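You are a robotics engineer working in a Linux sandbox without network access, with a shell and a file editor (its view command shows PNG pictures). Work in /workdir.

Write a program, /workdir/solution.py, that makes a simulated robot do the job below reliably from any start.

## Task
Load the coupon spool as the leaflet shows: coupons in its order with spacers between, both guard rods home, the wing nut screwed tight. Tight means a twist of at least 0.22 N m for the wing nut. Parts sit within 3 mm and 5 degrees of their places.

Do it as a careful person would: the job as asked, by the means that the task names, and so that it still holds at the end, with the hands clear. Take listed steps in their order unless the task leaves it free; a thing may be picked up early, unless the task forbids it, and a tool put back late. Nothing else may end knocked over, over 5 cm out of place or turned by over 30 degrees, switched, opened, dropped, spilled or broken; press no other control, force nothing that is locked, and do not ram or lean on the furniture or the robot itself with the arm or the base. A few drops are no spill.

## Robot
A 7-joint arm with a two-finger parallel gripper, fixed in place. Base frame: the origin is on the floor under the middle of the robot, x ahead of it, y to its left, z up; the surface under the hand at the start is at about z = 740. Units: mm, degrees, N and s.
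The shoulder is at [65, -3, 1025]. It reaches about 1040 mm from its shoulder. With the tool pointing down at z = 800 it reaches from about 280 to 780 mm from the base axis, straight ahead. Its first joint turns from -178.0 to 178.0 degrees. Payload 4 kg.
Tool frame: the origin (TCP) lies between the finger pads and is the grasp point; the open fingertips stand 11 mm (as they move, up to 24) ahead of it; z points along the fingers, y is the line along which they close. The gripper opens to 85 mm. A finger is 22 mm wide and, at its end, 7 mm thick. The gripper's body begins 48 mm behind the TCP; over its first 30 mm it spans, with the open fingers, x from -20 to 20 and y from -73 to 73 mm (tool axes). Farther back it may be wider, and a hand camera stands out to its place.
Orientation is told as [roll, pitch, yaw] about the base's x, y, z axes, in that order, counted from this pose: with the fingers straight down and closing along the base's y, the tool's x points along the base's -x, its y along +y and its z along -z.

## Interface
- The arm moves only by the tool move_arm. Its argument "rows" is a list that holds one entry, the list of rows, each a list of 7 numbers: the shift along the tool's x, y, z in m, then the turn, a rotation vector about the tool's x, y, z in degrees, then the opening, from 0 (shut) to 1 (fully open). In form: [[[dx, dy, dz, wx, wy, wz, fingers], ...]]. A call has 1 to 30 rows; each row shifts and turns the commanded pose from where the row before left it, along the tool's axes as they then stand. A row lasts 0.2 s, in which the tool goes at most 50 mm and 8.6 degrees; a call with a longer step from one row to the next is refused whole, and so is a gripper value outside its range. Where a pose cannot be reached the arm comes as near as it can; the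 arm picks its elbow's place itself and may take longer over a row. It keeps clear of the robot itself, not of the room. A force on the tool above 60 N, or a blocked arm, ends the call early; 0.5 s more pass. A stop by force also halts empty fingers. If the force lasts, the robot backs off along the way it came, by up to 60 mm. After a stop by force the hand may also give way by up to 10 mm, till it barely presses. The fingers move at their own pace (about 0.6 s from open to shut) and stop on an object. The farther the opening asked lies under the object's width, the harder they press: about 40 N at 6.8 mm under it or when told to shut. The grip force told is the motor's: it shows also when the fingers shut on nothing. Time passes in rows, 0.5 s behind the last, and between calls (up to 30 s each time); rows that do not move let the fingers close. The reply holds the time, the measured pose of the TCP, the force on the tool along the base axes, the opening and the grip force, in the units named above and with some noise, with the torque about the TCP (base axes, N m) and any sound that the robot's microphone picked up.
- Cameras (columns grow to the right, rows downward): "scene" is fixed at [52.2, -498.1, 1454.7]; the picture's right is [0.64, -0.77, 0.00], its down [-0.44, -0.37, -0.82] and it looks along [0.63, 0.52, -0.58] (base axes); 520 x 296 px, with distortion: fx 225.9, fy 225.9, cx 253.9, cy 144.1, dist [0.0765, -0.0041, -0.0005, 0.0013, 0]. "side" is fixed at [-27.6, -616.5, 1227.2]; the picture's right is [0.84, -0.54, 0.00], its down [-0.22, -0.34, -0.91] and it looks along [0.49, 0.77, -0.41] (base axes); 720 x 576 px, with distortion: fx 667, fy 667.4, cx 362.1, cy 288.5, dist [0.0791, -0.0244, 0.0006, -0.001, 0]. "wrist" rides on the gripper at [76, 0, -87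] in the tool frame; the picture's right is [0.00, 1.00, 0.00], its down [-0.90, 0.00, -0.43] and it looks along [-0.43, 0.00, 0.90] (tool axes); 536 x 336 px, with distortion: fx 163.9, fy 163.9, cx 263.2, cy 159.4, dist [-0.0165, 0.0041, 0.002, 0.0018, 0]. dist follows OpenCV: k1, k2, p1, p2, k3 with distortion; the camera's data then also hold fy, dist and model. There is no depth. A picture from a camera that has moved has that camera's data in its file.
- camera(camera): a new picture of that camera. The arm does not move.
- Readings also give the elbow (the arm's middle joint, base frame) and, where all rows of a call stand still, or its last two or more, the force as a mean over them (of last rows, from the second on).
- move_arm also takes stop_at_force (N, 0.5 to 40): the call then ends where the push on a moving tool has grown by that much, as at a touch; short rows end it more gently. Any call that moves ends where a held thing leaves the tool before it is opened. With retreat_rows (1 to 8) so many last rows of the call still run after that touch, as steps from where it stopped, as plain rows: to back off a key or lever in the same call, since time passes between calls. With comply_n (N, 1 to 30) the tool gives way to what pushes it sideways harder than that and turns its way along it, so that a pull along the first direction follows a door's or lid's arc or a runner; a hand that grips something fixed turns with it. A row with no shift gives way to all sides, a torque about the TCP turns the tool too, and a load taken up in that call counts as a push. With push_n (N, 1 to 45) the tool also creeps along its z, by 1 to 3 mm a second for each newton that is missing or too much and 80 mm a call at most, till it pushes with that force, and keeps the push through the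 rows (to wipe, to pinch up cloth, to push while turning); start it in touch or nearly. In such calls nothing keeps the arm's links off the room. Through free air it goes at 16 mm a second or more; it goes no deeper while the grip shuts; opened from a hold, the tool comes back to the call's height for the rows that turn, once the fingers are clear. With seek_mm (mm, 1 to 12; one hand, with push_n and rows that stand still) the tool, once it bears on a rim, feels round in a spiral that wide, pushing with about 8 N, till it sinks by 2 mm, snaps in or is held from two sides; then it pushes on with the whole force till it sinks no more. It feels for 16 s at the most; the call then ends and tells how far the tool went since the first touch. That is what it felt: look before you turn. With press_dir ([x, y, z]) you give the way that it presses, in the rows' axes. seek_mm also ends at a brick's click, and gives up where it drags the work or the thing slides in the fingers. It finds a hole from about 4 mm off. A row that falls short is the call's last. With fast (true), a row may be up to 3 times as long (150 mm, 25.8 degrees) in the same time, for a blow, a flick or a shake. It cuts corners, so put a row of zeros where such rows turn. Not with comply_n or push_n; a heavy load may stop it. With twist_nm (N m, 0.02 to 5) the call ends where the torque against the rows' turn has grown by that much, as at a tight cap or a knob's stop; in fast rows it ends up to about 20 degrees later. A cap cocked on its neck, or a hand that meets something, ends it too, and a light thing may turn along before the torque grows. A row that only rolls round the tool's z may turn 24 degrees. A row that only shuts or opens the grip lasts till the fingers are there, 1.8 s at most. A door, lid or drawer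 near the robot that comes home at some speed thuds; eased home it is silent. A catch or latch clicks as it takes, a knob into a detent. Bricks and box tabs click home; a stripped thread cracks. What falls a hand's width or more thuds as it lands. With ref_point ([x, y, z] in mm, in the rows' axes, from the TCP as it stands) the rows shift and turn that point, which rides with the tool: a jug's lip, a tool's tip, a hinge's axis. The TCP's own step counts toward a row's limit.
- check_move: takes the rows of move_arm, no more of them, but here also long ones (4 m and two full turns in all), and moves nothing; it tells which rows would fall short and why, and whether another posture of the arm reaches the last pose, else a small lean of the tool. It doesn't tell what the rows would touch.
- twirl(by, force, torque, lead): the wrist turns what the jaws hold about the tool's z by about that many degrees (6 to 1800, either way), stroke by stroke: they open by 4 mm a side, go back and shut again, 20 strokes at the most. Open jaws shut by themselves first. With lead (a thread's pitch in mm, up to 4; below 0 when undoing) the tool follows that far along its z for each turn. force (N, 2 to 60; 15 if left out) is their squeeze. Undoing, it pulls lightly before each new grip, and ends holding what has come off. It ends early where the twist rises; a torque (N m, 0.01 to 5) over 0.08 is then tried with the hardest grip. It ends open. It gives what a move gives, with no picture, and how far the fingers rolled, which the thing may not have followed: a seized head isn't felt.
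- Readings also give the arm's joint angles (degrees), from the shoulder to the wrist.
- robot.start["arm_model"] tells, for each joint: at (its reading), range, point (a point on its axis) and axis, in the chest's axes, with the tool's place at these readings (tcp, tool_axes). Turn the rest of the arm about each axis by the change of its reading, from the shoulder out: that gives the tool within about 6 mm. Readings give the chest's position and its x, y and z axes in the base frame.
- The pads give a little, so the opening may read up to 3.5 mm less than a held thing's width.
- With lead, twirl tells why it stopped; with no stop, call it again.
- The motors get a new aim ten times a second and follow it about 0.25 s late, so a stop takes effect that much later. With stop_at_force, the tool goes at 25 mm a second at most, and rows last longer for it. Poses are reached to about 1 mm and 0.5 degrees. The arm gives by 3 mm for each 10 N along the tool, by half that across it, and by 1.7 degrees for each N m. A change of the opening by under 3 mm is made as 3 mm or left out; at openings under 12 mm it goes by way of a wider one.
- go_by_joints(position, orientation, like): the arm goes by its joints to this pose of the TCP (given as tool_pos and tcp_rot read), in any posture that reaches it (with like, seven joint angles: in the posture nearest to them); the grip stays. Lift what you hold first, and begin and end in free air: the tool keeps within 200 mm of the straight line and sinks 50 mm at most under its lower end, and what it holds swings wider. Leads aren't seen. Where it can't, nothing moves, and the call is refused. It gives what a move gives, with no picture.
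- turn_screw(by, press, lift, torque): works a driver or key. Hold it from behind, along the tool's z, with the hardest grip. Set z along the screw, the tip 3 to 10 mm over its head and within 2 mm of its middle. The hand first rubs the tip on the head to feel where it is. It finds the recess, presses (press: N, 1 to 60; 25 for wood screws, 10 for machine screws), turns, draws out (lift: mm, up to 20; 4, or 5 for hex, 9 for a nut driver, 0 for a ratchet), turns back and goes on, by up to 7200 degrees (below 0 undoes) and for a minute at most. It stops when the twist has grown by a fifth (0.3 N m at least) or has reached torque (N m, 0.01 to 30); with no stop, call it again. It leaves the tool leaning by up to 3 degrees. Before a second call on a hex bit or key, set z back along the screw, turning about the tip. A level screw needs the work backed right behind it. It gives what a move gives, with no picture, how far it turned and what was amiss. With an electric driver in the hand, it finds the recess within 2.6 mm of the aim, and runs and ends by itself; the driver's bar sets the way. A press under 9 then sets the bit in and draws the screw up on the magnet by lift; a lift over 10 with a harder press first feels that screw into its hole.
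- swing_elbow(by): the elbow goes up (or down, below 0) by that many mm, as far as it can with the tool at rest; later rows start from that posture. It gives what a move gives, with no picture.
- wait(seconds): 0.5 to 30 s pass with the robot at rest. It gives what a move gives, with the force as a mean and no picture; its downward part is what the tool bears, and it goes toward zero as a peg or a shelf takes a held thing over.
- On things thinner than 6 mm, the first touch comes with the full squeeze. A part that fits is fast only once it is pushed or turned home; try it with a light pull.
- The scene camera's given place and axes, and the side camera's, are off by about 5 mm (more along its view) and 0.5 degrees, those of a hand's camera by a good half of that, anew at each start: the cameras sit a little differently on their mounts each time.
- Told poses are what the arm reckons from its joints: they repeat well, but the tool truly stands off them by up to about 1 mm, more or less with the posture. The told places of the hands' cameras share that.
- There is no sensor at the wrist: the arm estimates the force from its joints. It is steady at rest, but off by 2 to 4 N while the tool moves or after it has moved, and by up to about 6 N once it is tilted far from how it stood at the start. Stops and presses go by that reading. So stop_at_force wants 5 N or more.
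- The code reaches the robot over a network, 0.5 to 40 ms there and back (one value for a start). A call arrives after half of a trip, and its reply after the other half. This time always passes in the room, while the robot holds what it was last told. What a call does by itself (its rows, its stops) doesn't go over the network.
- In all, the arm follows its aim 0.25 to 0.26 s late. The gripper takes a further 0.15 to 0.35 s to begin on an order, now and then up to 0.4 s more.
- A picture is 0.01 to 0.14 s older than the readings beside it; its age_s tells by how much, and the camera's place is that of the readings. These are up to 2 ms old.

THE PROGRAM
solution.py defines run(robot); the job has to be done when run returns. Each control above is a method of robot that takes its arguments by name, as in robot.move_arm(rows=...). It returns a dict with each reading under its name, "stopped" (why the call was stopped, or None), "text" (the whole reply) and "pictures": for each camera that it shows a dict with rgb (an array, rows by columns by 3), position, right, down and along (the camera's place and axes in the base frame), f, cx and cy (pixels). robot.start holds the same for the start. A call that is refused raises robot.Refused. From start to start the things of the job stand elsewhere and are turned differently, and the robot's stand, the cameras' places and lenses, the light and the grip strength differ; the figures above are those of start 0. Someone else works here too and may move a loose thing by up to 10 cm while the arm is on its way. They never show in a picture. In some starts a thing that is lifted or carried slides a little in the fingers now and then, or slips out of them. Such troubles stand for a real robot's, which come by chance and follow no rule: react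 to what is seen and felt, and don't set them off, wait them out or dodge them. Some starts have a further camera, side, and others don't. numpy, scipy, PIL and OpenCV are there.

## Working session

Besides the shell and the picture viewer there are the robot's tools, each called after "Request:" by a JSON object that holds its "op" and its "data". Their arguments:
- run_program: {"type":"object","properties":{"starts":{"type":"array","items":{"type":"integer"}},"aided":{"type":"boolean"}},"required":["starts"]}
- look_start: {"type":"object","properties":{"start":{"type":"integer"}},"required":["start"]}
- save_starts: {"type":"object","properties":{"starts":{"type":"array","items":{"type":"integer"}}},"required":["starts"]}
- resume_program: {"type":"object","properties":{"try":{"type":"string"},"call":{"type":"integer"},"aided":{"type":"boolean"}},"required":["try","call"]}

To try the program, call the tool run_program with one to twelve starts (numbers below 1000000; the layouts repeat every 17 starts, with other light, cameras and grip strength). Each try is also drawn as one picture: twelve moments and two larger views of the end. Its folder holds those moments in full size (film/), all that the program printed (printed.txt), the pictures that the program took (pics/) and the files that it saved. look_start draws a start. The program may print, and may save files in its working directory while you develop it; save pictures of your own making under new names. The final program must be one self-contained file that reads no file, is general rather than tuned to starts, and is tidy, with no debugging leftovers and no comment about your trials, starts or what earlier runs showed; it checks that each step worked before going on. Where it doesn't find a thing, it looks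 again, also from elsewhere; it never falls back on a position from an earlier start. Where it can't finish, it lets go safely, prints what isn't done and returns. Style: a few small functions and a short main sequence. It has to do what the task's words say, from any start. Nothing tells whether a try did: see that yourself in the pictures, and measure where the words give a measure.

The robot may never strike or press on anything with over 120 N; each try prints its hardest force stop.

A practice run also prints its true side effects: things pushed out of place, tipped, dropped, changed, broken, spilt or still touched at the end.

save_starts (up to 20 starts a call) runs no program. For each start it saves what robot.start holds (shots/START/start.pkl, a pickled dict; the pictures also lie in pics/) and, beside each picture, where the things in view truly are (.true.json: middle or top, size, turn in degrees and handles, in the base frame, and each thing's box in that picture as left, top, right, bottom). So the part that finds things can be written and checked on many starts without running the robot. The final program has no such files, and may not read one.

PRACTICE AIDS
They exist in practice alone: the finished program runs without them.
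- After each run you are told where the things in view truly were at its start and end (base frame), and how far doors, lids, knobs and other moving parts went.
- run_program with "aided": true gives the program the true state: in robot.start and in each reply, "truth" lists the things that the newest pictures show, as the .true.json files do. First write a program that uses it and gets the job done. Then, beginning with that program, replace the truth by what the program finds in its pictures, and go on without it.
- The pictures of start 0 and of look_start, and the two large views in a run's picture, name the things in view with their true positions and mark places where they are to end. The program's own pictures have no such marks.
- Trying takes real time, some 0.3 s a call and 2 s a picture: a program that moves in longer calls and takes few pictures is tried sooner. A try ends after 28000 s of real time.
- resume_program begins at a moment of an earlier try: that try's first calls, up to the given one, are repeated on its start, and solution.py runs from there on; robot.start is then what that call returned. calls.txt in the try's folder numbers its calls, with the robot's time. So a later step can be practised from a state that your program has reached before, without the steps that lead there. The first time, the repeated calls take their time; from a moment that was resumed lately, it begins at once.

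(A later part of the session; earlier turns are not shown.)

```bash
cd /workdir && wc -l src/*.py && cat dev/build.sh && sed -n 1,420p src/f_steps.py
```

```text
  267 src/a_geom.py
  212 src/b_view.py
  133 src/c_arm.py
  150 src/d_map.py
  247 src/e_plan.py
  509 src/f_steps.py
 1518 total
#!/bin/bash
# build.sh [dev files...]
cd /workdir; cat src/*.py > solution.py
for f in "$@"; do echo >> solution.py; cat dev/$f.py >> solution.py; done
python3 -m py_compile solution.py && wc -l solution.py

# ---------------------------------------------------------------- looking round

def view_from(cell, tool):
    travel(cell, in_reach(tool))
    cell.arm.unwind()
    return cell.look()


def above(point, height, spin=0):
    return hand_pose((point[0], point[1], BENCH + height), bearing(point - SHOULDER) + spin)


def scan_bench(cell, shift):
    """Pictures along two arcs over the bench, but for those from which the robot's stand keeps the arm."""
    side, views = -1 if cell.loose and bearing(cell.base.at - SHOULDER) < -15 else 1, []
    cell.arm.opening = cell.arm.opening if cell.held else 85
    for out, azimuths in ((200, (95, 55, 15, -25)), (440, (-20, 5, 30, 55, 80))):
        for azimuth in azimuths:
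            with suppress(Blocked):
                views.append(view_from(cell, from_polar(out, side * (azimuth + shift), BENCH + 320, 0, 0, 20, 0)))
    if len(views) < 6:
        raise Trouble("the arm cannot get over the bench")
    return views


def find_fixtures(cell, views, masks):
    """Finds base, board, holder and leaflet. The base's ends are alike, so it keeps the way it faced."""
    found = find_things(views, masks, FIXTURES)
    if not found or found[0].name != "base":
        raise Trouble("the spool base was not found")
    if cell.loose and found[0].pose[:3, 0] @ cell.base.pose[:3, 0] < 0:
        found[0].pose = found[0].pose @ pose(turn=180 * UP)
    cell.loose = found
    follow_base(cell)


def calibrate(cell, views, close):
    """Finds how the wrist camera really sits, from the survey and close views of the base."""
    marks = cell.named("base", "board") + find_things(views, colour_map(views, None), ["bar"], cell.things)
    others = marks + cell.named("leaflet")
    fit(marks, views + close, others, spans=np.geomspace(14, 1.5, 20), calibrate=True)
    if min(quality(cell.base, [view], others) for view in close) < 0.42:
        raise Trouble("the pictures of the base do not agree")
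    find_fixtures(cell, views, colour_map(views, None))


def survey(cell, attempt):
    """Looks over the whole bench, each time from somewhat elsewhere, and finds what is still loose."""
    shift, first = -(7 * attempt % 16), cell.clutter is None
    views = scan_bench(cell, shift)
    find_fixtures(cell, views, colour_map(views, cell.clutter))
    close = [view_from(cell, overhead(cell, above(cell.base.at, CLEAR + 15, spin + shift))) for spin in (110, 0, -110)]
    if first:
        calibrate(cell, views, close)
    masks = colour_map(views, cell.clutter)
    cell.loose += find_things(views + close, masks, STEPS[len(cell.fitted) + bool(cell.held):], cell.things)
    cell.free = MAP_CELLS[::24, ::24][~grown(~(masks["bench"] | masks["any"]), 70)[::24, ::24]]
    if first:
        complete = len(cell.loose) == len(FIXTURES + STEPS)
        cell.clutter = grown(masks["any"] & ~footprints(cell.loose, 30), 8) & complete


def follow_base(cell):
    for thing, place in cell.fitted.items():
        thing.pose = cell.base.pose @ place


def shows(cell, thing, view):
    return view.outline(thing, cell.things)[2].sum() > 80


def remeasure(cell, thing, views, reach, guesses, swing=None):
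    """Measures a thing near its pose, and from the guesses if that fits poorly. Returns the quality."""
    others, trial = [t for t in cell.things if t is not thing], Thing(thing.name, thing.pose)
    support = locate(thing, views, others, reach, swing=swing)
    better = support < 0.7 and guesses and locate(trial, views, others, reach + 2, guesses)
    if better and better > support + 0.08:
        thing.pose, support = trial.pose, better
    return support


def measure_part(cell, part, views, reach):
    """Measures a loose part; a standing one shows best in the last view alone.

    One that fell may rest otherwise than it seemed, or aslant.
    """
    others, telling = [t for t in cell.things if t is not part], views[-1:] if part.upright else views
    guesses = [] if part.name in FLAT_PARTS else resting_poses(part, others)
    if remeasure(cell, part, telling, reach, guesses) < enough(part.name):
        fit([part], views, others, ANYHOW, (8, 6, 4, 3, 2, 1.5, 1.5))
        if quality(part, views[-1:], others) < 0.7:
            raise Trouble(f"the {part.name} is not where it was")


def check_surroundings(cell, view):
    """Makes sure that the tall things near the hand still stand where they stood."""
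    for tall in cell.named("base", "holder"):
        if norm((tall.at - view.tool[:3, 3])[:2]) < 280 and shows(cell, tall, view):
            others = [t for t in cell.things if t is not tall]
            if locate(Thing(tall.name, tall.pose), [view], others, 5) < enough(tall.name):
                raise Trouble(f"the {tall.name} is not where it was")


def bar_lead(cell):
    return bearing(cell.fitted[cell.named("bar")[0]][:3, 0])


def bar_poses(cell):
    """How the top bar may rest on the stack: a knock can turn it round the post, and a rod can drag it aslant."""
    level = raised(cell.base.pose, COLLAR + sum(t.kind.thick for t in cell.fitted if t.name != "bar"))
    slopes = () if any(t.name == "nut" for t in cell.fitted) else (-JAMMED, JAMMED)
    return every_turn(level, 3) + [level @ pose(2 * UP, (bar_lead(cell) + turn) * UP) @ pose(turn=(0, slope, 0))
                                   for turn in around(6, 2) for slope in slopes]


def measure_spool(cell, views, reach, swing=None):
    """Measures the base, and first the top bar once it is on: that shows best where the post is."""
    base, bars = cell.base, [t for t in cell.fitted if t.name == "bar"]
    for bar in bars:
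        if remeasure(cell, bar, views, reach, bar_poses(cell), swing) < 0.42:
            raise Trouble("the top bar is not where it was")
        base.pose[:2, 3] = bar.at[:2]
    if not bars or any(shows(cell, base, view) for view in views):
        if remeasure(cell, base, views, 1 if bars else reach, [], swing or reach) < 0.42:
            raise Trouble("the base is not where it was")
    cell.fitted.update({bar: inv(base.pose) @ bar.pose for bar in bars})
    follow_base(cell)


def measure_load(cell, view):
    """Measures where the held part is in the hand; it may have slid down or swung. False if it is not made out."""
    load, heading, best = view.load[0], heading_of(view.tool), 0
    search(load, [view], [], heading, y=around(1, 0.5), rx=around(4, 0.25) if load.name == "rod" else [0])
    start = load.pose
    for ranges in ({"x": around(1, 0.5), "ry": around(2, 0.5)}, {"z": around(8, 0.5) - 4, "ry": around(20, 0.5)}):
        load.pose = start
        search(load, [view], [], heading, y=around(0.5, 0.5), **ranges)
        fit([load], [view], [], np.array([0.8, 0.8, 1.5, 2, 2, 2]), (2, 1.5, 1.5, 1.5))
        support = quality(load, [view], [])
        if best < 0.7 and support > max(best + 0.08, 0.45):
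            cell.held.pose, best = inv(view.tool) @ load.pose, support
    return best > 0


# ---------------------------------------------------------------- handling parts

def approach(cell, thing):
    """Brings the open hand to just over the thing, measuring it on the way down. Returns the grip."""
    def as_planned():
        tools, others = way_down(grip_pose(cell, thing, grip)), [t for t in cell.things if t is not thing]
        return (norm(numbers(inv(planned) @ thing.pose)[3:]) < 12
                and crowding(tools, grip.hold.width + grip.spare, others, 0.5) < np.inf)

    for _ in range(3):
        grip, planned = plan_grip(cell, thing), thing.pose
        cell.arm.opening = min(85, grip.hold.width + 40)
        views = [view_from(cell, overhead(cell, grip_pose(cell, thing, grip)))]
        measure_part(cell, thing, views, 7)
        check_surroundings(cell, views[0])
        if as_planned():
            cell.arm.opening = grip.hold.width + grip.spare
            cell.arm.slide(raised(grip_pose(cell, thing, grip), 32))
            measure_part(cell, thing, views + [cell.look()], 3)
        if as_planned():
            return grip
    raise Trouble(f"it is unclear how the {thing.name} lies")


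def pick(cell, thing):
    arm, grip = cell.arm, approach(cell, thing)
    tool, width, shift = grip_pose(cell, thing, grip), grip.hold.width, sidestep(cell, thing)
    arm.slide(raised(tool, 28))
    if arm.feel(tool) > 2.5:
        raise Trouble(f"the fingers met something beside the {thing.name}")
    arm.set_opening(width - 8)
    if abs(arm.width - width) > 3.6:
        arm.set_opening(width + grip.spare)
        raise Trouble(f"the {thing.name} was not gripped squarely")
    cell.loose.remove(thing)
    cell.held, cell.grip, cell.origin = held_as(thing, arm.tool), grip, shift @ thing.pose
    arm.move(line(arm.aim, shift @ arm.aim, 8) + line(shift @ arm.aim, raised(shift @ arm.aim, LIFT), 12))


def let_go(cell):
    cell.arm.set_opening(cell.grip.hold.width + 12)
    cell.held = None
    cell.arm.slide(raised(cell.arm.aim, 30), 15)


def set_down(cell, tool):
    """Lowers the held part to this pose of the tool, or till it touches, and lets go."""
    travel(cell, raised(tool, LIFT))
    cell.arm.feel(tool)
    let_go(cell)


def put_back(cell):
    set_down(cell, cell.origin @ inv(cell.held.pose))


def rearrange(cell):
    """Stands the held part up, or lays it so that it is easier to take. Returns it as it then rests."""
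    tool, part = plan_set_down(cell), cell.held
    set_down(cell, tool)
    part.pose = tool @ part.pose
    if abs(part.pose[2, 2]) > 0.7:
        part.pose = pose((*part.middle[:2], BENCH), bearing(part.pose[:3, 0]) * UP)
    cell.loose.append(part)
    return part


def uncover(cell, part):
    """Moves aside what lies on or hangs over the part, or what may hide it if it was not found."""
    def covers(thing):
        if not part:
            return is_perched(thing, cell.loose)
        return thing.middle[2] > part.middle[2] + 1 and (footprints([thing], 0) & footprints([part], 0)).sum() > 2

    for thing in sorted([t for t in cell.loose if t.kind.holds and covers(t)], key=lambda t: -t.middle[2]):
        pick(cell, thing)
        rearrange(cell)


def fetch(cell, name):
    """Picks up the part of this name that is nearest to the spool, so that it can go on."""
    part = min([t for t in cell.loose if t.name == name], key=lambda t: norm(t.at - cell.base.at), default=None)
    uncover(cell, part)
    if not part:
        raise Trouble(f"the {name} was not found")
    for _ in range(4):
        pick(cell, part)
        if goes_on(part, cell.held, cell.grip) and plan_place(cell, cell.held, cell.grip)[0] < np.inf:
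            return
        part = rearrange(cell)
    raise Trouble(f"the {name} cannot be brought upright")


def beside(cell, tool):
    """A pose near this one at which the camera sees the held part against the bare bench."""
    tip = cell.held.pose @ pose(-SHAFT * UP * (cell.held.name == "rod"))

    def backdrop(pose_):
        eye, point = (pose_ @ CAMERA_ON_TOOL)[:3, 3], (pose_ @ tip)[:3, 3]
        spot = point + (point - eye) * (point[2] - BENCH) / max(eye[2] - point[2], 20)
        sight = np.linspace(point, spot, 8)[3:]
        return min(s.gap(placed(inv(t.pose), sight)) for t in cell.things for s in t.kind.solids)

    shifts = [pose(turn=way * UP)[:3, 0] * far for far in (50, 75) for way in ANY_WAY[::2]]
    return max((in_reach(pose(shift) @ tool) for shift in shifts), key=lambda p: min(backdrop(p), 25))


def line_up(cell, offset):
    """Brings the held part to just above its post or hole, measuring both. Returns its turn, or None."""
    arm, (_, turn) = cell.arm, plan_place(cell, cell.held, cell.grip)
    if turn is None:
        return None
    first = view_from(cell, beside(cell, overhead(cell, place_pose(cell, cell.held, turn, -22))))
    measure_spool(cell, [first], 8)
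    if not measure_load(cell, first):
        return None
    cell.held.pose = pose((*offset, 0)) @ cell.held.pose
    arm.move(line(arm.aim, place_pose(cell, cell.held, turn, -22)))
    arm.slide(place_pose(cell, cell.held, turn, -8), 10)
    measure_spool(cell, [first, cell.look()], 2)
    arm.slide(place_pose(cell, cell.held, turn, -5))
    return turn


def lower(cell, turn):
    """Lowers the held part as far as the hand can follow it. Backs out if it sticks."""
    arm, start, depth = cell.arm, cell.arm.aim, 10
    near, entry = [cell.base] + list(cell.fitted)[-3:], seat(cell, cell.held.name)[1]
    while depth + 2 <= entry and min(clearance(place_pose(cell, cell.held, turn, depth + 1), opening, near)
                                     for opening in (cell.grip.hold.width, cell.grip.hold.width + 12)) > 2:
        depth += 1
    if arm.feel(place_pose(cell, cell.held, turn, depth), 8) < 4:
        return True
    arm.slide(start, 12)
    return False


def is_there(cell, part, view, reach, least):
    """Measures a part on the spool. True if its own edges show, and not those that it would hide."""
    guesses = every_turn(part.pose, 3) if part.name in ("bar", "nut") else []
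    support = locate(part, [view], cell.things, reach, guesses)
    under = [t for t in (cell.base, *cell.fitted) if t.name not in ("rod", "nut")][-1]
    found, total = evidence(under, [view], cell.things) - evidence(under, [view], cell.things + [part])
    return support > max(least, 0.27 + 0.5 * found / max(total, 1))


def level_bar(cell, bar):
    """Presses the raised end of the top bar down with shut fingers."""
    end = bar.pose @ pose((ROD_HOLE * np.sign(bar.pose[2, 0]), 0, 0))
    tool = above(end[:3, 3], COLLAR + sum(t.kind.thick for t in cell.fitted) + fingertips(0) + 0.5)
    cell.arm.opening = 0
    travel(cell, raised(tool, LIFT))
    cell.arm.feel(tool, 15)
    cell.arm.slide(raised(tool, LIFT))


def view_of_seat(cell, name, spin):
    """A picture of the place of the next part, with the spool measured and its top bar level."""
    for _ in range(3):
        cell.arm.opening = 85
        view = view_from(cell, above((cell.base.pose @ seat(cell, name)[0])[:3, 3], CLEAR + 15, spin))
        measure_spool(cell, [view], 5)
        slanting = [t for t in cell.fitted if t.name == "bar" and abs(t.pose[2, 0]) > 0.1]
        if not slanting:
            return view
        level_bar(cell, *slanting)
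    raise Trouble("the top bar stays jammed")


def confirm(cell, name, least=0.42):
    """Looks whether the part sits in its place, and if so counts it as fitted."""
    for spin in (0, 90):
        view = view_of_seat(cell, name, spin)
        place = cell.base.pose @ seat(cell, name)[0]
        part = Thing(name, place)
        if is_there(cell, part, view, 1.5, least) and norm(part.at - place[:3, 3]) < 3.2:
            cell.fitted[part] = inv(cell.base.pose) @ part.pose
            return True
    return False


def straighten_rod(cell):
    """A rod that fell into the top bar may stand beside its hole in the base; two pinches set it upright."""
    proud = cell.base.pose @ seat(cell, "rod")[0] @ pose(12 * UP)
    if not is_there(cell, Thing("rod", proud), cell.look(), 6, 0.5):
        return False
    for ways in (ALONG, ACROSS):
        straddle(cell, Thing("rod", proud), ways)
        cell.arm.set_opening(13)
        cell.arm.set_opening(30)
    if not confirm(cell, "rod"):
        raise Trouble("the rod does not drop into the base")
    return True


def fell_into_place(cell, name):
    """Whether a part that was lost sight of is on the spool. The bare post looks much like a spacer's hole."""
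    return confirm(cell, name, 0.62 if name == "spacer" else 0.42) or name == "rod" and straighten_rod(cell)


def fit_part(cell, name, again):
    """One step of the leaflet: fetches the part and puts it on, feeling round a little if it sticks."""
    if not cell.held:
        if again and fell_into_place(cell, name):
            return
        if name in ("rod", "nut") and abs(bar_lead(cell)) > 4:
            turn_bar(cell, 0)
        fetch(cell, name)
    for offset in ((0, 0), (1.3, 0), (-1.3, 0), (0, 1.3), (0, -1.3)):
        turn = line_up(cell, offset) if cell.held.name == name else None
        if turn is None:
            break
        if lower(cell, turn):
            let_go(cell)
            if not confirm(cell, name):
                raise Trouble(f"the {name} is not seen in its place")
            return
    put_back(cell)
    raise Trouble(f"the {name} would not go on")


# ---------------------------------------------------------------- the wing nut

def measure_nut(cell, nut):
    """Measures spool and nut. Returns the pose for gripping its hub, wound up for a stroke and leant into reach."""
    view = cell.look()
    measure_spool(cell, [view], 4, 20)
    if locate(nut, [view], cell.things, 1, every_turn(nut.pose, 6)) < 0.4:
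        raise Trouble("the nut is not seen on the post")
    nut.pose[:2, 3] = cell.base.at[:2]
    cell.fitted[nut] = inv(cell.base.pose) @ nut.pose
    tool = min((grip_pose(cell, nut, Grip(nut.kind.holds[0], way)) for way in ACROSS),
               key=lambda tool: abs(to_polar(tool)[3] - 50))
    lean = np.degrees(np.cross(UP, (in_reach(tool) - tool)[:3, 3]) / WRIST)
    return pose(nut.middle, lean) @ pose(-nut.middle) @ tool


def straddle(cell, thing, ways):
    """Lowers the open fingers round a part on the spool, closing in the easiest of these ways."""
    tools = [grip_pose(cell, thing, Grip(thing.kind.holds[0], way, lean)) for way in ways for lean in around(24, 8)]
    descend(cell, min(tools, key=lambda tool: strain(cell, tool, LIFT)))


def descend(cell, tool):
    cell.arm.opening = 54
    travel(cell, raised(tool, 30))
    if cell.arm.feel(tool) > 2.5:
        raise Trouble("the fingers met something on the spool")


def turn_bar(cell, lead):
    """Pushes one end of the top bar round the post with one finger, till it stands at this angle to the base."""
    arm, bar, turn = cell.arm, cell.named("bar")[0], lead - bar_lead(cell)
    end = min((bar.pose @ pose(turn=way * UP) @ pose((ROD_HOLE, 0, 0)) for way in ALONG),
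              key=lambda frame: abs(norm((frame[:3, 3] - SHOULDER)[:2]) - 480))
    straddle(cell, Thing("bar", end), ACROSS)
    start, play = arm.aim, pose(end[:3, 1] * np.sign(turn) * (arm.width - bar.kind.size[1]) / 2)

    def swung(share):
        return bar.pose @ pose(turn=share * turn * UP) @ inv(bar.pose)

    arm.move(line(start, play @ start, 2) + sampled(lambda share: swung(share) @ play @ start, 2))
    arm.slide(swung(1) @ start, 5)
    cell.fitted[bar] = cell.fitted[bar] @ pose(turn=turn * UP)
    follow_base(cell)


def stroke(cell, nut, bar):
    """Turns the gripped nut as far as the wrist goes, or till the bar lags. True once it is tight.

    It is also tight when it takes the whole spool round with it, which needs more twist still.
    """
    arm, facing, lag = cell.arm, bearing(cell.base.pose[:3, 0]), min(bar_lead(cell) - 1, -1.3)
    for _ in range(int((to_polar(arm.aim)[3] + 110) / 15)):
        arm.follow(line(arm.aim, arm.aim @ pose(turn=15 * UP)))
```

```bash
cd /workdir && cat src/a_geom.py src/c_arm.py
```

```text
"""Loads the coupon spool as its leaflet shows, guided by the wrist camera.

Every part has a simple solid model. Parts are found in a top-down map of the
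bench and then measured by fitting the model's edges to close pictures, on the
bench as well as in the hand. Units: mm, degrees, N. Poses are 4 x 4 matrices.
"""
from collections import namedtuple
from contextlib import suppress
from dataclasses import dataclass
from functools import lru_cache
from itertools import product

import cv2
import numpy as np
from numpy.linalg import inv, norm
from scipy.spatial import ConvexHull
from scipy.spatial.transform import Rotation

# The coupons with their colours, from the bottom up as the leaflet shows them.
LEAFLET_ORDER = {"copper": "orange", "scaled": "black", "brass": "yellow", "coated": "green", "aluminium": "white"}
STEPS = [name for coupon in LEAFLET_ORDER for name in (coupon, "spacer")] + ["bar", "rod", "rod", "nut"]
FLAT_PARTS = [*LEAFLET_ORDER, "bar"]
FIXTURES = ["base", "board", "holder", "leaflet"]

BENCH = 740.0
PLATE, COLLAR, POST = 16.0, 30.5, 155.0     # heights on the spool base
ROD_HOLE, SHAFT = 60.0, 130.0               # from the post to a guard rod; the length under its head
PEG, HOLDER_SLOT = 22.0, (30.0, 0, 134.0)   # where coupons and rods are kept
SHOULDER = np.array([60.0, 0.0, 1025.0])
UPPER_ARM, FOREARM, WRIST = 420.8, 314.4, 310.0     # from the shoulder to elbow, wrist joint and TCP
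REACH = (262.0, 715.0)                      # usable span from shoulder to wrist
MAX_SPIN = 160.0                            # hand's heading against the arm's
CLEAR = POST + 30                           # over the bench, where hand and load pass everything
LIFT = 45.0                                 # straight up, till a part is free of its peg or holder
NUT_START, PITCH = 143.0, 1.25               # where the nut rests on the thread; how far a turn takes it
JAMMED = 11.0                               # the slope at which the top bar wedges on post and rod
BAR_LEAD = 2.5                              # by how much the nut drags the top bar round as it tightens
TIGHT = 0.6                                 # N m; the task's 0.22, and a margin for the rough reading
RIGHTING = 60.0                             # the hand's lean as it stands a lying part up
UP = np.array([0.0, 0.0, 1.0])


class Trouble(Exception):
    """A step went wrong, but may be tried again."""


class Blocked(Trouble):
    """The robot's own stand is in the arm's way."""


# ---------------------------------------------------------------- geometry

def pose(at=(0, 0, 0), turn=(0, 0, 0)):
    """The pose with this origin and rotation vector."""
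    result = np.eye(4)
    result[:3, :3] = Rotation.from_rotvec(turn, degrees=True).as_matrix()
    result[:3, 3] = at
    return result


def numbers(frame):
    """Origin and rotation vector of a pose, as six numbers."""
    return np.r_[frame[:3, 3], Rotation.from_matrix(frame[:3, :3]).as_rotvec(degrees=True)]


def placed(frame, points):
    return np.asarray(points) @ frame[:3, :3].T + frame[:3, 3]


def around(span, step):
    return np.arange(-span, span + step / 2, step)


def raised(frame, height):
    return pose(height * UP) @ frame


def nudged(frame, change):
    """The pose shifted along, and turned in place about, the room's axes by six numbers."""
    return pose(frame[:3, 3] + change[:3], change[3:]) @ pose(-frame[:3, 3]) @ frame


def every_turn(frame, step):
    return [frame @ pose(turn=turn * UP) for turn in range(-90, 90, step)]


def bearing(vector):
    return np.degrees(np.arctan2(vector[1], vector[0]))


def wrap(angle, period=360):
    return (angle + period / 2) % period - period / 2


def hand_pose(at, heading, lean=0.0):
    """Fingers down, camera towards heading; a lean swings the fingers that way."""
    return pose(at, heading * UP) @ pose(turn=(0, -lean, 0)) @ pose(turn=(180, 0, 0))


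def heading_of(tool):
    return bearing(tool[:3, 1]) + 90


class Solid:
    """A convex body whose edges are sampled in short pieces."""

    def __init__(self, corners, piece=2.0, hollow=False):
        hull, self.hollow = ConvexHull(corners), hollow
        self.faces = hull.equations
        self.planes = np.unique(hull.equations.round(5), axis=0)
        pieces = []
        for i, k in product(range(len(hull.simplices)), range(3)):
            j = hull.neighbors[i, k]
            bend = self.faces[i, :3] @ self.faces[j, :3]
            if j > i and bend < 0.9999:
                a, b = hull.points[np.delete(hull.simplices[i], k)]
                n = int(np.ceil(norm(b - a) / piece))
                pieces += [(a + (b - a) * (m + 0.5) / n, (b - a) / n, (i, j), bend < 0.8) for m in range(n)]
        self.points, self.steps, self.sides, self.sharp = map(np.array, zip(*pieces))

    def edges(self, eye):
        """Middles and lengthwise steps of the edges that face eye, and which of them are mere creases."""
        front = (self.faces @ np.r_[eye, 1] > 0)[self.sides]
        shown = (front[:, 0] != front[:, 1]) | (front[:, 0] & self.sharp)
        return self.points[shown], self.steps[shown], front[shown].all(1) != self.hollow

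    def hides(self, points, eye, margin):
        """Which of the points lie behind this body, grown by margin."""
        a = points @ self.planes[:, :3].T + self.planes[:, 3] - margin
        b = self.planes @ np.r_[eye, 1] - margin
        cut = a / np.where(np.abs(a - b) < 1e-9, 1e-9, a - b)
        return np.where(a > b, cut, 0).max(1).clip(0) < np.where(a <= b, cut, 1).min(1).clip(None, 1)

    def gap(self, points):
        """A lower bound of the distance to the nearest of the points."""
        return (points @ self.planes[:, :3].T + self.planes[:, 3]).max(1).min()


def block(xs, ys, zs, piece=2.0):
    return Solid(list(product(xs, ys, zs)), piece)


def cylinder(radius, low, high, x=0.0, y=0.0, **options):
    angles = np.radians(np.arange(0, 360, 10))
    return Solid([(x + radius * np.cos(a), y + radius * np.sin(a), z) for a in angles for z in (low, high)], **options)


def hole(radius, face, x=0.0):
    """A hole's rim in the face at this height: a plug that barely stands out."""
    return cylinder(radius, face - 2, face + 0.02, x, hollow=True)


def fingertips(width):
    """How far the fingertips stand ahead of the TCP at this opening."""
    return 57.15 * np.sqrt(1 - (width / 114.3 - 0.1) ** 2) - 32.9


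@lru_cache(maxsize=None)
def hand_solids(width):
    """Fingers and palm, then gripper body, wrist and the two camera housings."""
    tip, half, solids = fingertips(width), width / 2, []
    for side in (-1, 1):
        def level(x, inner, outer, z):
            return list(product((-x, x), (side * inner, side * outer), (z,)))
        solids += [Solid(level(11, half, half + 7, tip) + level(11, half, half + 7, tip - 38), 5),
                   Solid(level(8, half + 6, half + 11, tip - 11) + level(14, half + 6, half + 24, tip - 40), 5),
                   Solid(level(20, half + 1, half + 31, tip - 37) + level(20, 8, 73, -90), 8)]
    return solids + [block((-20, 20), (-40, 40), (-80, -48), 8), cylinder(40, -145, -78, piece=30),
                     cylinder(49, -360, -145, piece=40), block((-60, 102), (-20, 20), (-122, -72), 8),
                     block((0, 90), (-48, 48), (-175, -138), 12)]


@dataclass(eq=False)
class Kind:
    """A kind of thing in its own axes; z runs along its hole or shaft."""
    solids: list
    colour: str
    size: tuple             # its outline from above: length and width, or a diameter
    holds: tuple = ()       # where it can be gripped, the best place first
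    thick: float = 0.0      # what it adds to the stack
    round: bool = False
    lying: dict = None      # if it can lie on its side: for each tilt of its axis, the height of its first hold


# The pads meet the part at frame and close along one of the ways (angles about its z); the tips reach depth lower.
Hold = namedtuple("Hold", "width frame depth ways")
ANY_WAY, ACROSS, ALONG = range(0, 360, 15), (90, 270), (0, 180)
WING = [(7, 1), (11, 2.5), (22, 12.3), (21.3, 22), (14.5, 22.6), (7, 9)]
PEGS = [(-42, -43), (42, -43), (-84, 43), (0, 43), (84, 43)]
KINDS = {
    name: Kind([cylinder(24.75, 0, 5), hole(5.8, 5)], colour, (48,),
               [Hold(48, pose(2.5 * UP), depth, ANY_WAY) for depth in (8, 4.5, 1.5)], 5, True)
    for name, colour in LEAFLET_ORDER.items()
} | {
    "spacer": Kind([cylinder(11.8, 0, 14), hole(5.7, 14)], "white", (23,),
                   [Hold(23, pose(7 * UP), 5.5, ANY_WAY), Hold(14, pose(7 * UP, (0, 90, 0)), 5.5, ALONG)],
                   14, True, {90: 11.5}),
    "bar": Kind([block((-75.5, 75.5), (-16, 16), (0, 10)), hole(5.7, 10), hole(4.7, 10, ROD_HOLE),
                 hole(4.7, 10, -ROD_HOLE)], "red", (152, 32),
                [Hold(32, pose((x, 0, 5)), 3.5, ACROSS) for x in (0, -20, 20, -40, 40, -60, 60)], 10),
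    "rod": Kind([cylinder(7.9, 0, 16), cylinder(3.9, -SHAFT, 0.5, piece=4)], "black", (17,),
                [Hold(16, pose(9 * UP), 7, ANY_WAY)]
                + [Hold(7.5, pose(-z * UP, (0, skew, 0)), 4, ALONG)
                   for skew in (0, -25, 25) for z in (55, 25, 90, 120)],
                0, True, {90: 8}),
    "nut": Kind([cylinder(8.7, 0, 11.7), hole(4.5, 11.7)]
                + [Solid([(s * x, y, z) for x, z in WING for y in (-2.1, 2.1)]) for s in (-1, 1)], "yellow", (44, 22),
                [Hold(18, pose(6 * UP), 3, ACROSS), Hold(44, pose(13.5 * UP), 8, ALONG),
                 Hold(16, pose(8 * UP, (0, 90, 0)), 7, ALONG)], 0, False, {90: 9, 119: 10.5}),
    "base": Kind([block((-80, 80), (-42, 42), (PLATE - 0.3, PLATE), 3), cylinder(11.5, 15, COLLAR),
                  cylinder(4.8, 29, 132, piece=4), cylinder(3.9, 131, POST - 1.5),
                  hole(5.7, PLATE, ROD_HOLE), hole(5.7, PLATE, -ROD_HOLE)], "any", (160, 84)),
    "holder": Kind([block((-55, 55), (-28, 28), (0, 40), 3)], "any", (114, 60)),
    "board": Kind([block((-120, 120), (-80, 80), (0, 10), 4)]
                  + [cylinder(radius, 10, top, *peg, piece=8) for peg in PEGS for radius, top in ((11, PEG), (4, 28))],
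                  "any", (240, 160)),
    "leaflet": Kind([Solid([(x, y, z) for x in (-210, 210) for y, z in ((-8, 0), (186, 0), (119, 265))], 4)],
                    "bulky", (420, 20)),
}


@dataclass(eq=False)
class Thing:
    name: str
    pose: np.ndarray

    @property
    def kind(self):
        return KINDS[self.name]

    @property
    def at(self):
        return self.pose[:3, 3]

    @property
    def middle(self):
        return (self.pose @ self.kind.holds[0].frame)[:3, 3] if self.kind.holds else self.at

    @property
    def upright(self):
        return self.pose[2, 2] > 0.7

    @property
    def level(self):
        return self.pose[2, 2] > 0.985


def points_of(solids, frame):
    return placed(frame, np.vstack([s.points for s in solids]))


def gap_between(solids, frame, thing):
    """The clearance between a thing and these solids, which stand at frame."""
    between = inv(thing.pose) @ frame
    mine, its = points_of(solids, between), points_of(thing.kind.solids, inv(between))[::3]
    return min([s.gap(mine) for s in thing.kind.solids] + [s.gap(its) for s in solids])


def floor_under(point, things):
    """The height of the bench under the point, or of the fixture or the part of the stack that stands there."""
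    floors = [BENCH]
    for thing in things:
        top = thing.at[2] + thing.kind.solids[0].points[:, 2].max()
        if thing.name in ("board", "base", "holder") or thing.kind.thick and BENCH + COLLAR < top < point[2]:
            floors += [top] * bool((np.abs(placed(inv(thing.pose), point)[:2]) < np.divide(thing.kind.size, 2)).all())
    return max(floors)


# ---------------------------------------------------------------- moving the arm

def to_polar(tool):
    """A pose as the wrist's distance and bearing from the arm's axis, height, spin and tilt."""
    wrist, heading = placed(tool, -WRIST * UP) - SHOULDER, heading_of(tool)
    tilt = numbers(inv(hand_pose((0, 0, 0), heading)) @ tool)[3:]
    return np.r_[norm(wrist[:2]), bearing(wrist), tool[2, 3], wrap(heading - bearing(wrist)), tilt]


def from_polar(out, azimuth, height, spin, *tilt):
    wrist = placed(pose(SHOULDER, azimuth * UP), (out, 0, 0))
    tool = hand_pose(wrist, azimuth + spin) @ pose(turn=tilt) @ pose(WRIST * UP)
    return raised(tool, height - tool[2, 3])


def in_reach(tool):
    """The pose, shifted towards or away from the arm's axis as far as the reach demands."""
    wrist = placed(tool, -WRIST * UP) - SHOULDER
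    out = np.sqrt(max(np.clip(norm(wrist), *REACH) ** 2 - wrist[2] ** 2, 0))
    return pose(np.r_[wrist[:2] * (out / norm(wrist[:2]) - 1), 0]) @ tool


def wrist_joints(tool):
    """The last three joint angles at this pose, with the elbow over the line from shoulder to wrist."""
    wrist = placed(tool, -WRIST * UP) - SHOULDER
    span = norm(wrist)
    pitch = np.arccos(wrist[2] / span) + np.arccos((span ** 2 + FOREARM ** 2 - UPPER_ARM ** 2) / (2 * span * FOREARM))
    forearm = pose(turn=bearing(wrist) * UP) @ pose(turn=(0, np.degrees(pitch), 0))
    return Rotation.from_matrix((forearm.T @ tool @ pose(turn=180 * UP))[:3, :3]).as_euler("ZYZ", degrees=True)


def reachable(tool):
    if not np.allclose(in_reach(tool), tool) or abs(to_polar(tool)[3]) > MAX_SPIN:
        return False
    swivel, bend, roll = wrist_joints(tool)
    return abs(swivel) < 130 and 14 < bend < 110 and abs(roll) < MAX_SPIN


def sampled(curve, step):
    """Poses along curve(0) to curve(1), close enough to be one row each; the last one twice."""
    marks = [curve(s) for s in np.linspace(0, 1, 9)]
    strides = np.array([numbers(inv(a) @ b) for a, b in zip(marks, marks[1:])])
    count = 8 * max(norm(strides[:, :3], axis=1).max() / step, norm(strides[:, 3:], axis=1).max() / 8)
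    return [curve(s) for s in np.linspace(0, 1, int(count) + 2)[1:]] + [marks[-1]]


def line(start, end, step=35):
    change = numbers(inv(start) @ end)
    return sampled(lambda s: start @ pose(s * change[:3], s * change[3:]), step)


class Arm:
    """The robot, moved by poses. Rows add to the commanded pose, which aim keeps track of."""

    def __init__(self, robot):
        self.robot, self.reading = robot, robot.start
        self.aim, self.opening = self.tool, 85.0

    @property
    def tool(self):
        frame = pose(self.reading["tool_pos"])
        frame[:3, :3] = Rotation.from_euler("xyz", self.reading["tcp_rot"], degrees=True).as_matrix() * [-1, 1, -1]
        return frame

    @property
    def width(self):
        return self.reading["width"]

    def rows(self, path):
        """The rows that lead from aim through the poses, in the robot's tenths, and where each ends."""
        rows, passed = [], [self.aim]
        for target in path:
            stride = numbers(inv(passed[-1]) @ target).round(1)
            rows.append(np.r_[stride[:3] / 1000, stride[3:], self.opening / 85].tolist())
            passed.append(passed[-1] @ pose(stride[:3], stride[3:]))
        return [rows], passed

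    def follow(self, path, **options):
        """Goes through the poses. Returns why the arm was stopped, or None."""
        for first in range(0, len(path), 30):
            rows, passed = self.rows(path[first:first + 30])
            self.reading, self.aim = self.robot.move_arm(rows=rows, **options), passed[-1]
            stopped = self.reading["stopped"] or "out of reach" * ("out of reach" in self.reading["text"])
            if stopped:
                way = [p for a, b in zip(passed, passed[1:]) for p in line(a, b, 0.5)]
                nearest = min(way, key=lambda p: norm(numbers(inv(p) @ self.tool)))
                self.aim = nearest if "on the row's line" in stopped else self.tool
                if "left the tool" in stopped:
                    raise Trouble("the part slipped out of the fingers")
                return stopped
        return None

    def move(self, path):
        """Goes through poses in free air, then draws aim towards the measured pose."""
        stopped = self.follow(path)
        if stopped:
            raise (Blocked if "robot's body" in stopped else Trouble)(f"the arm was stopped: {stopped}")
        off, play = numbers(inv(self.aim) @ self.tool), np.repeat([1.5, 0.5], 3)
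        off -= 0.9 * off.clip(-play, play)
        self.aim = self.aim @ pose(off[:3], off[3:])
        if norm(off) > 6:
            raise Trouble("the arm fell short of its aim")

    def slide(self, target, step=35):
        self.move(line(self.aim, target, step))

    def feel(self, target, force=7):
        """Goes slowly towards target and stops at a touch. Returns how far short it ended."""
        self.follow(line(self.aim, target, 5), stop_at_force=force)
        return norm(self.tool[:3, 3] - target[:3, 3])

    def arc(self, start, end):
        """Poses from start to end round the arm's axis. The wrist is not wound up, nor spun while it leans far."""
        first, last, roll = to_polar(start), to_polar(end), self.reading["joint angles"][6]
        first[3] = roll + wrap(first[3] - roll)
        upright = [p * (np.arange(7) < 4) for p in (first, last) if abs(p[5]) > 30 and abs(last[3] - first[3]) > 20]
        marks = [first, *upright, last]
        return [p for a, b in zip(marks, marks[1:]) for p in sampled(lambda s: from_polar(*(a + s * (b - a))), 40)]

    def unwind(self):
        """Swings the elbow back over the line from shoulder to wrist; long ways let it drift aside."""
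        turn, pitch, swivel, *_ = self.reading["joint angles"]
        if abs(swivel) > 18 and abs(pitch) > 12 and abs(turn - to_polar(self.tool)[1]) < 70:
            self.reading = self.robot.swing_elbow(by=100)

    def set_opening(self, opening):
        self.opening = float(np.clip(opening, 0, 85))
        self.follow([self.aim])

    def twist(self):
        """The torque about the upright, at rest."""
        return self.robot.wait(seconds=0.5)["wrist_torque"][2]
```

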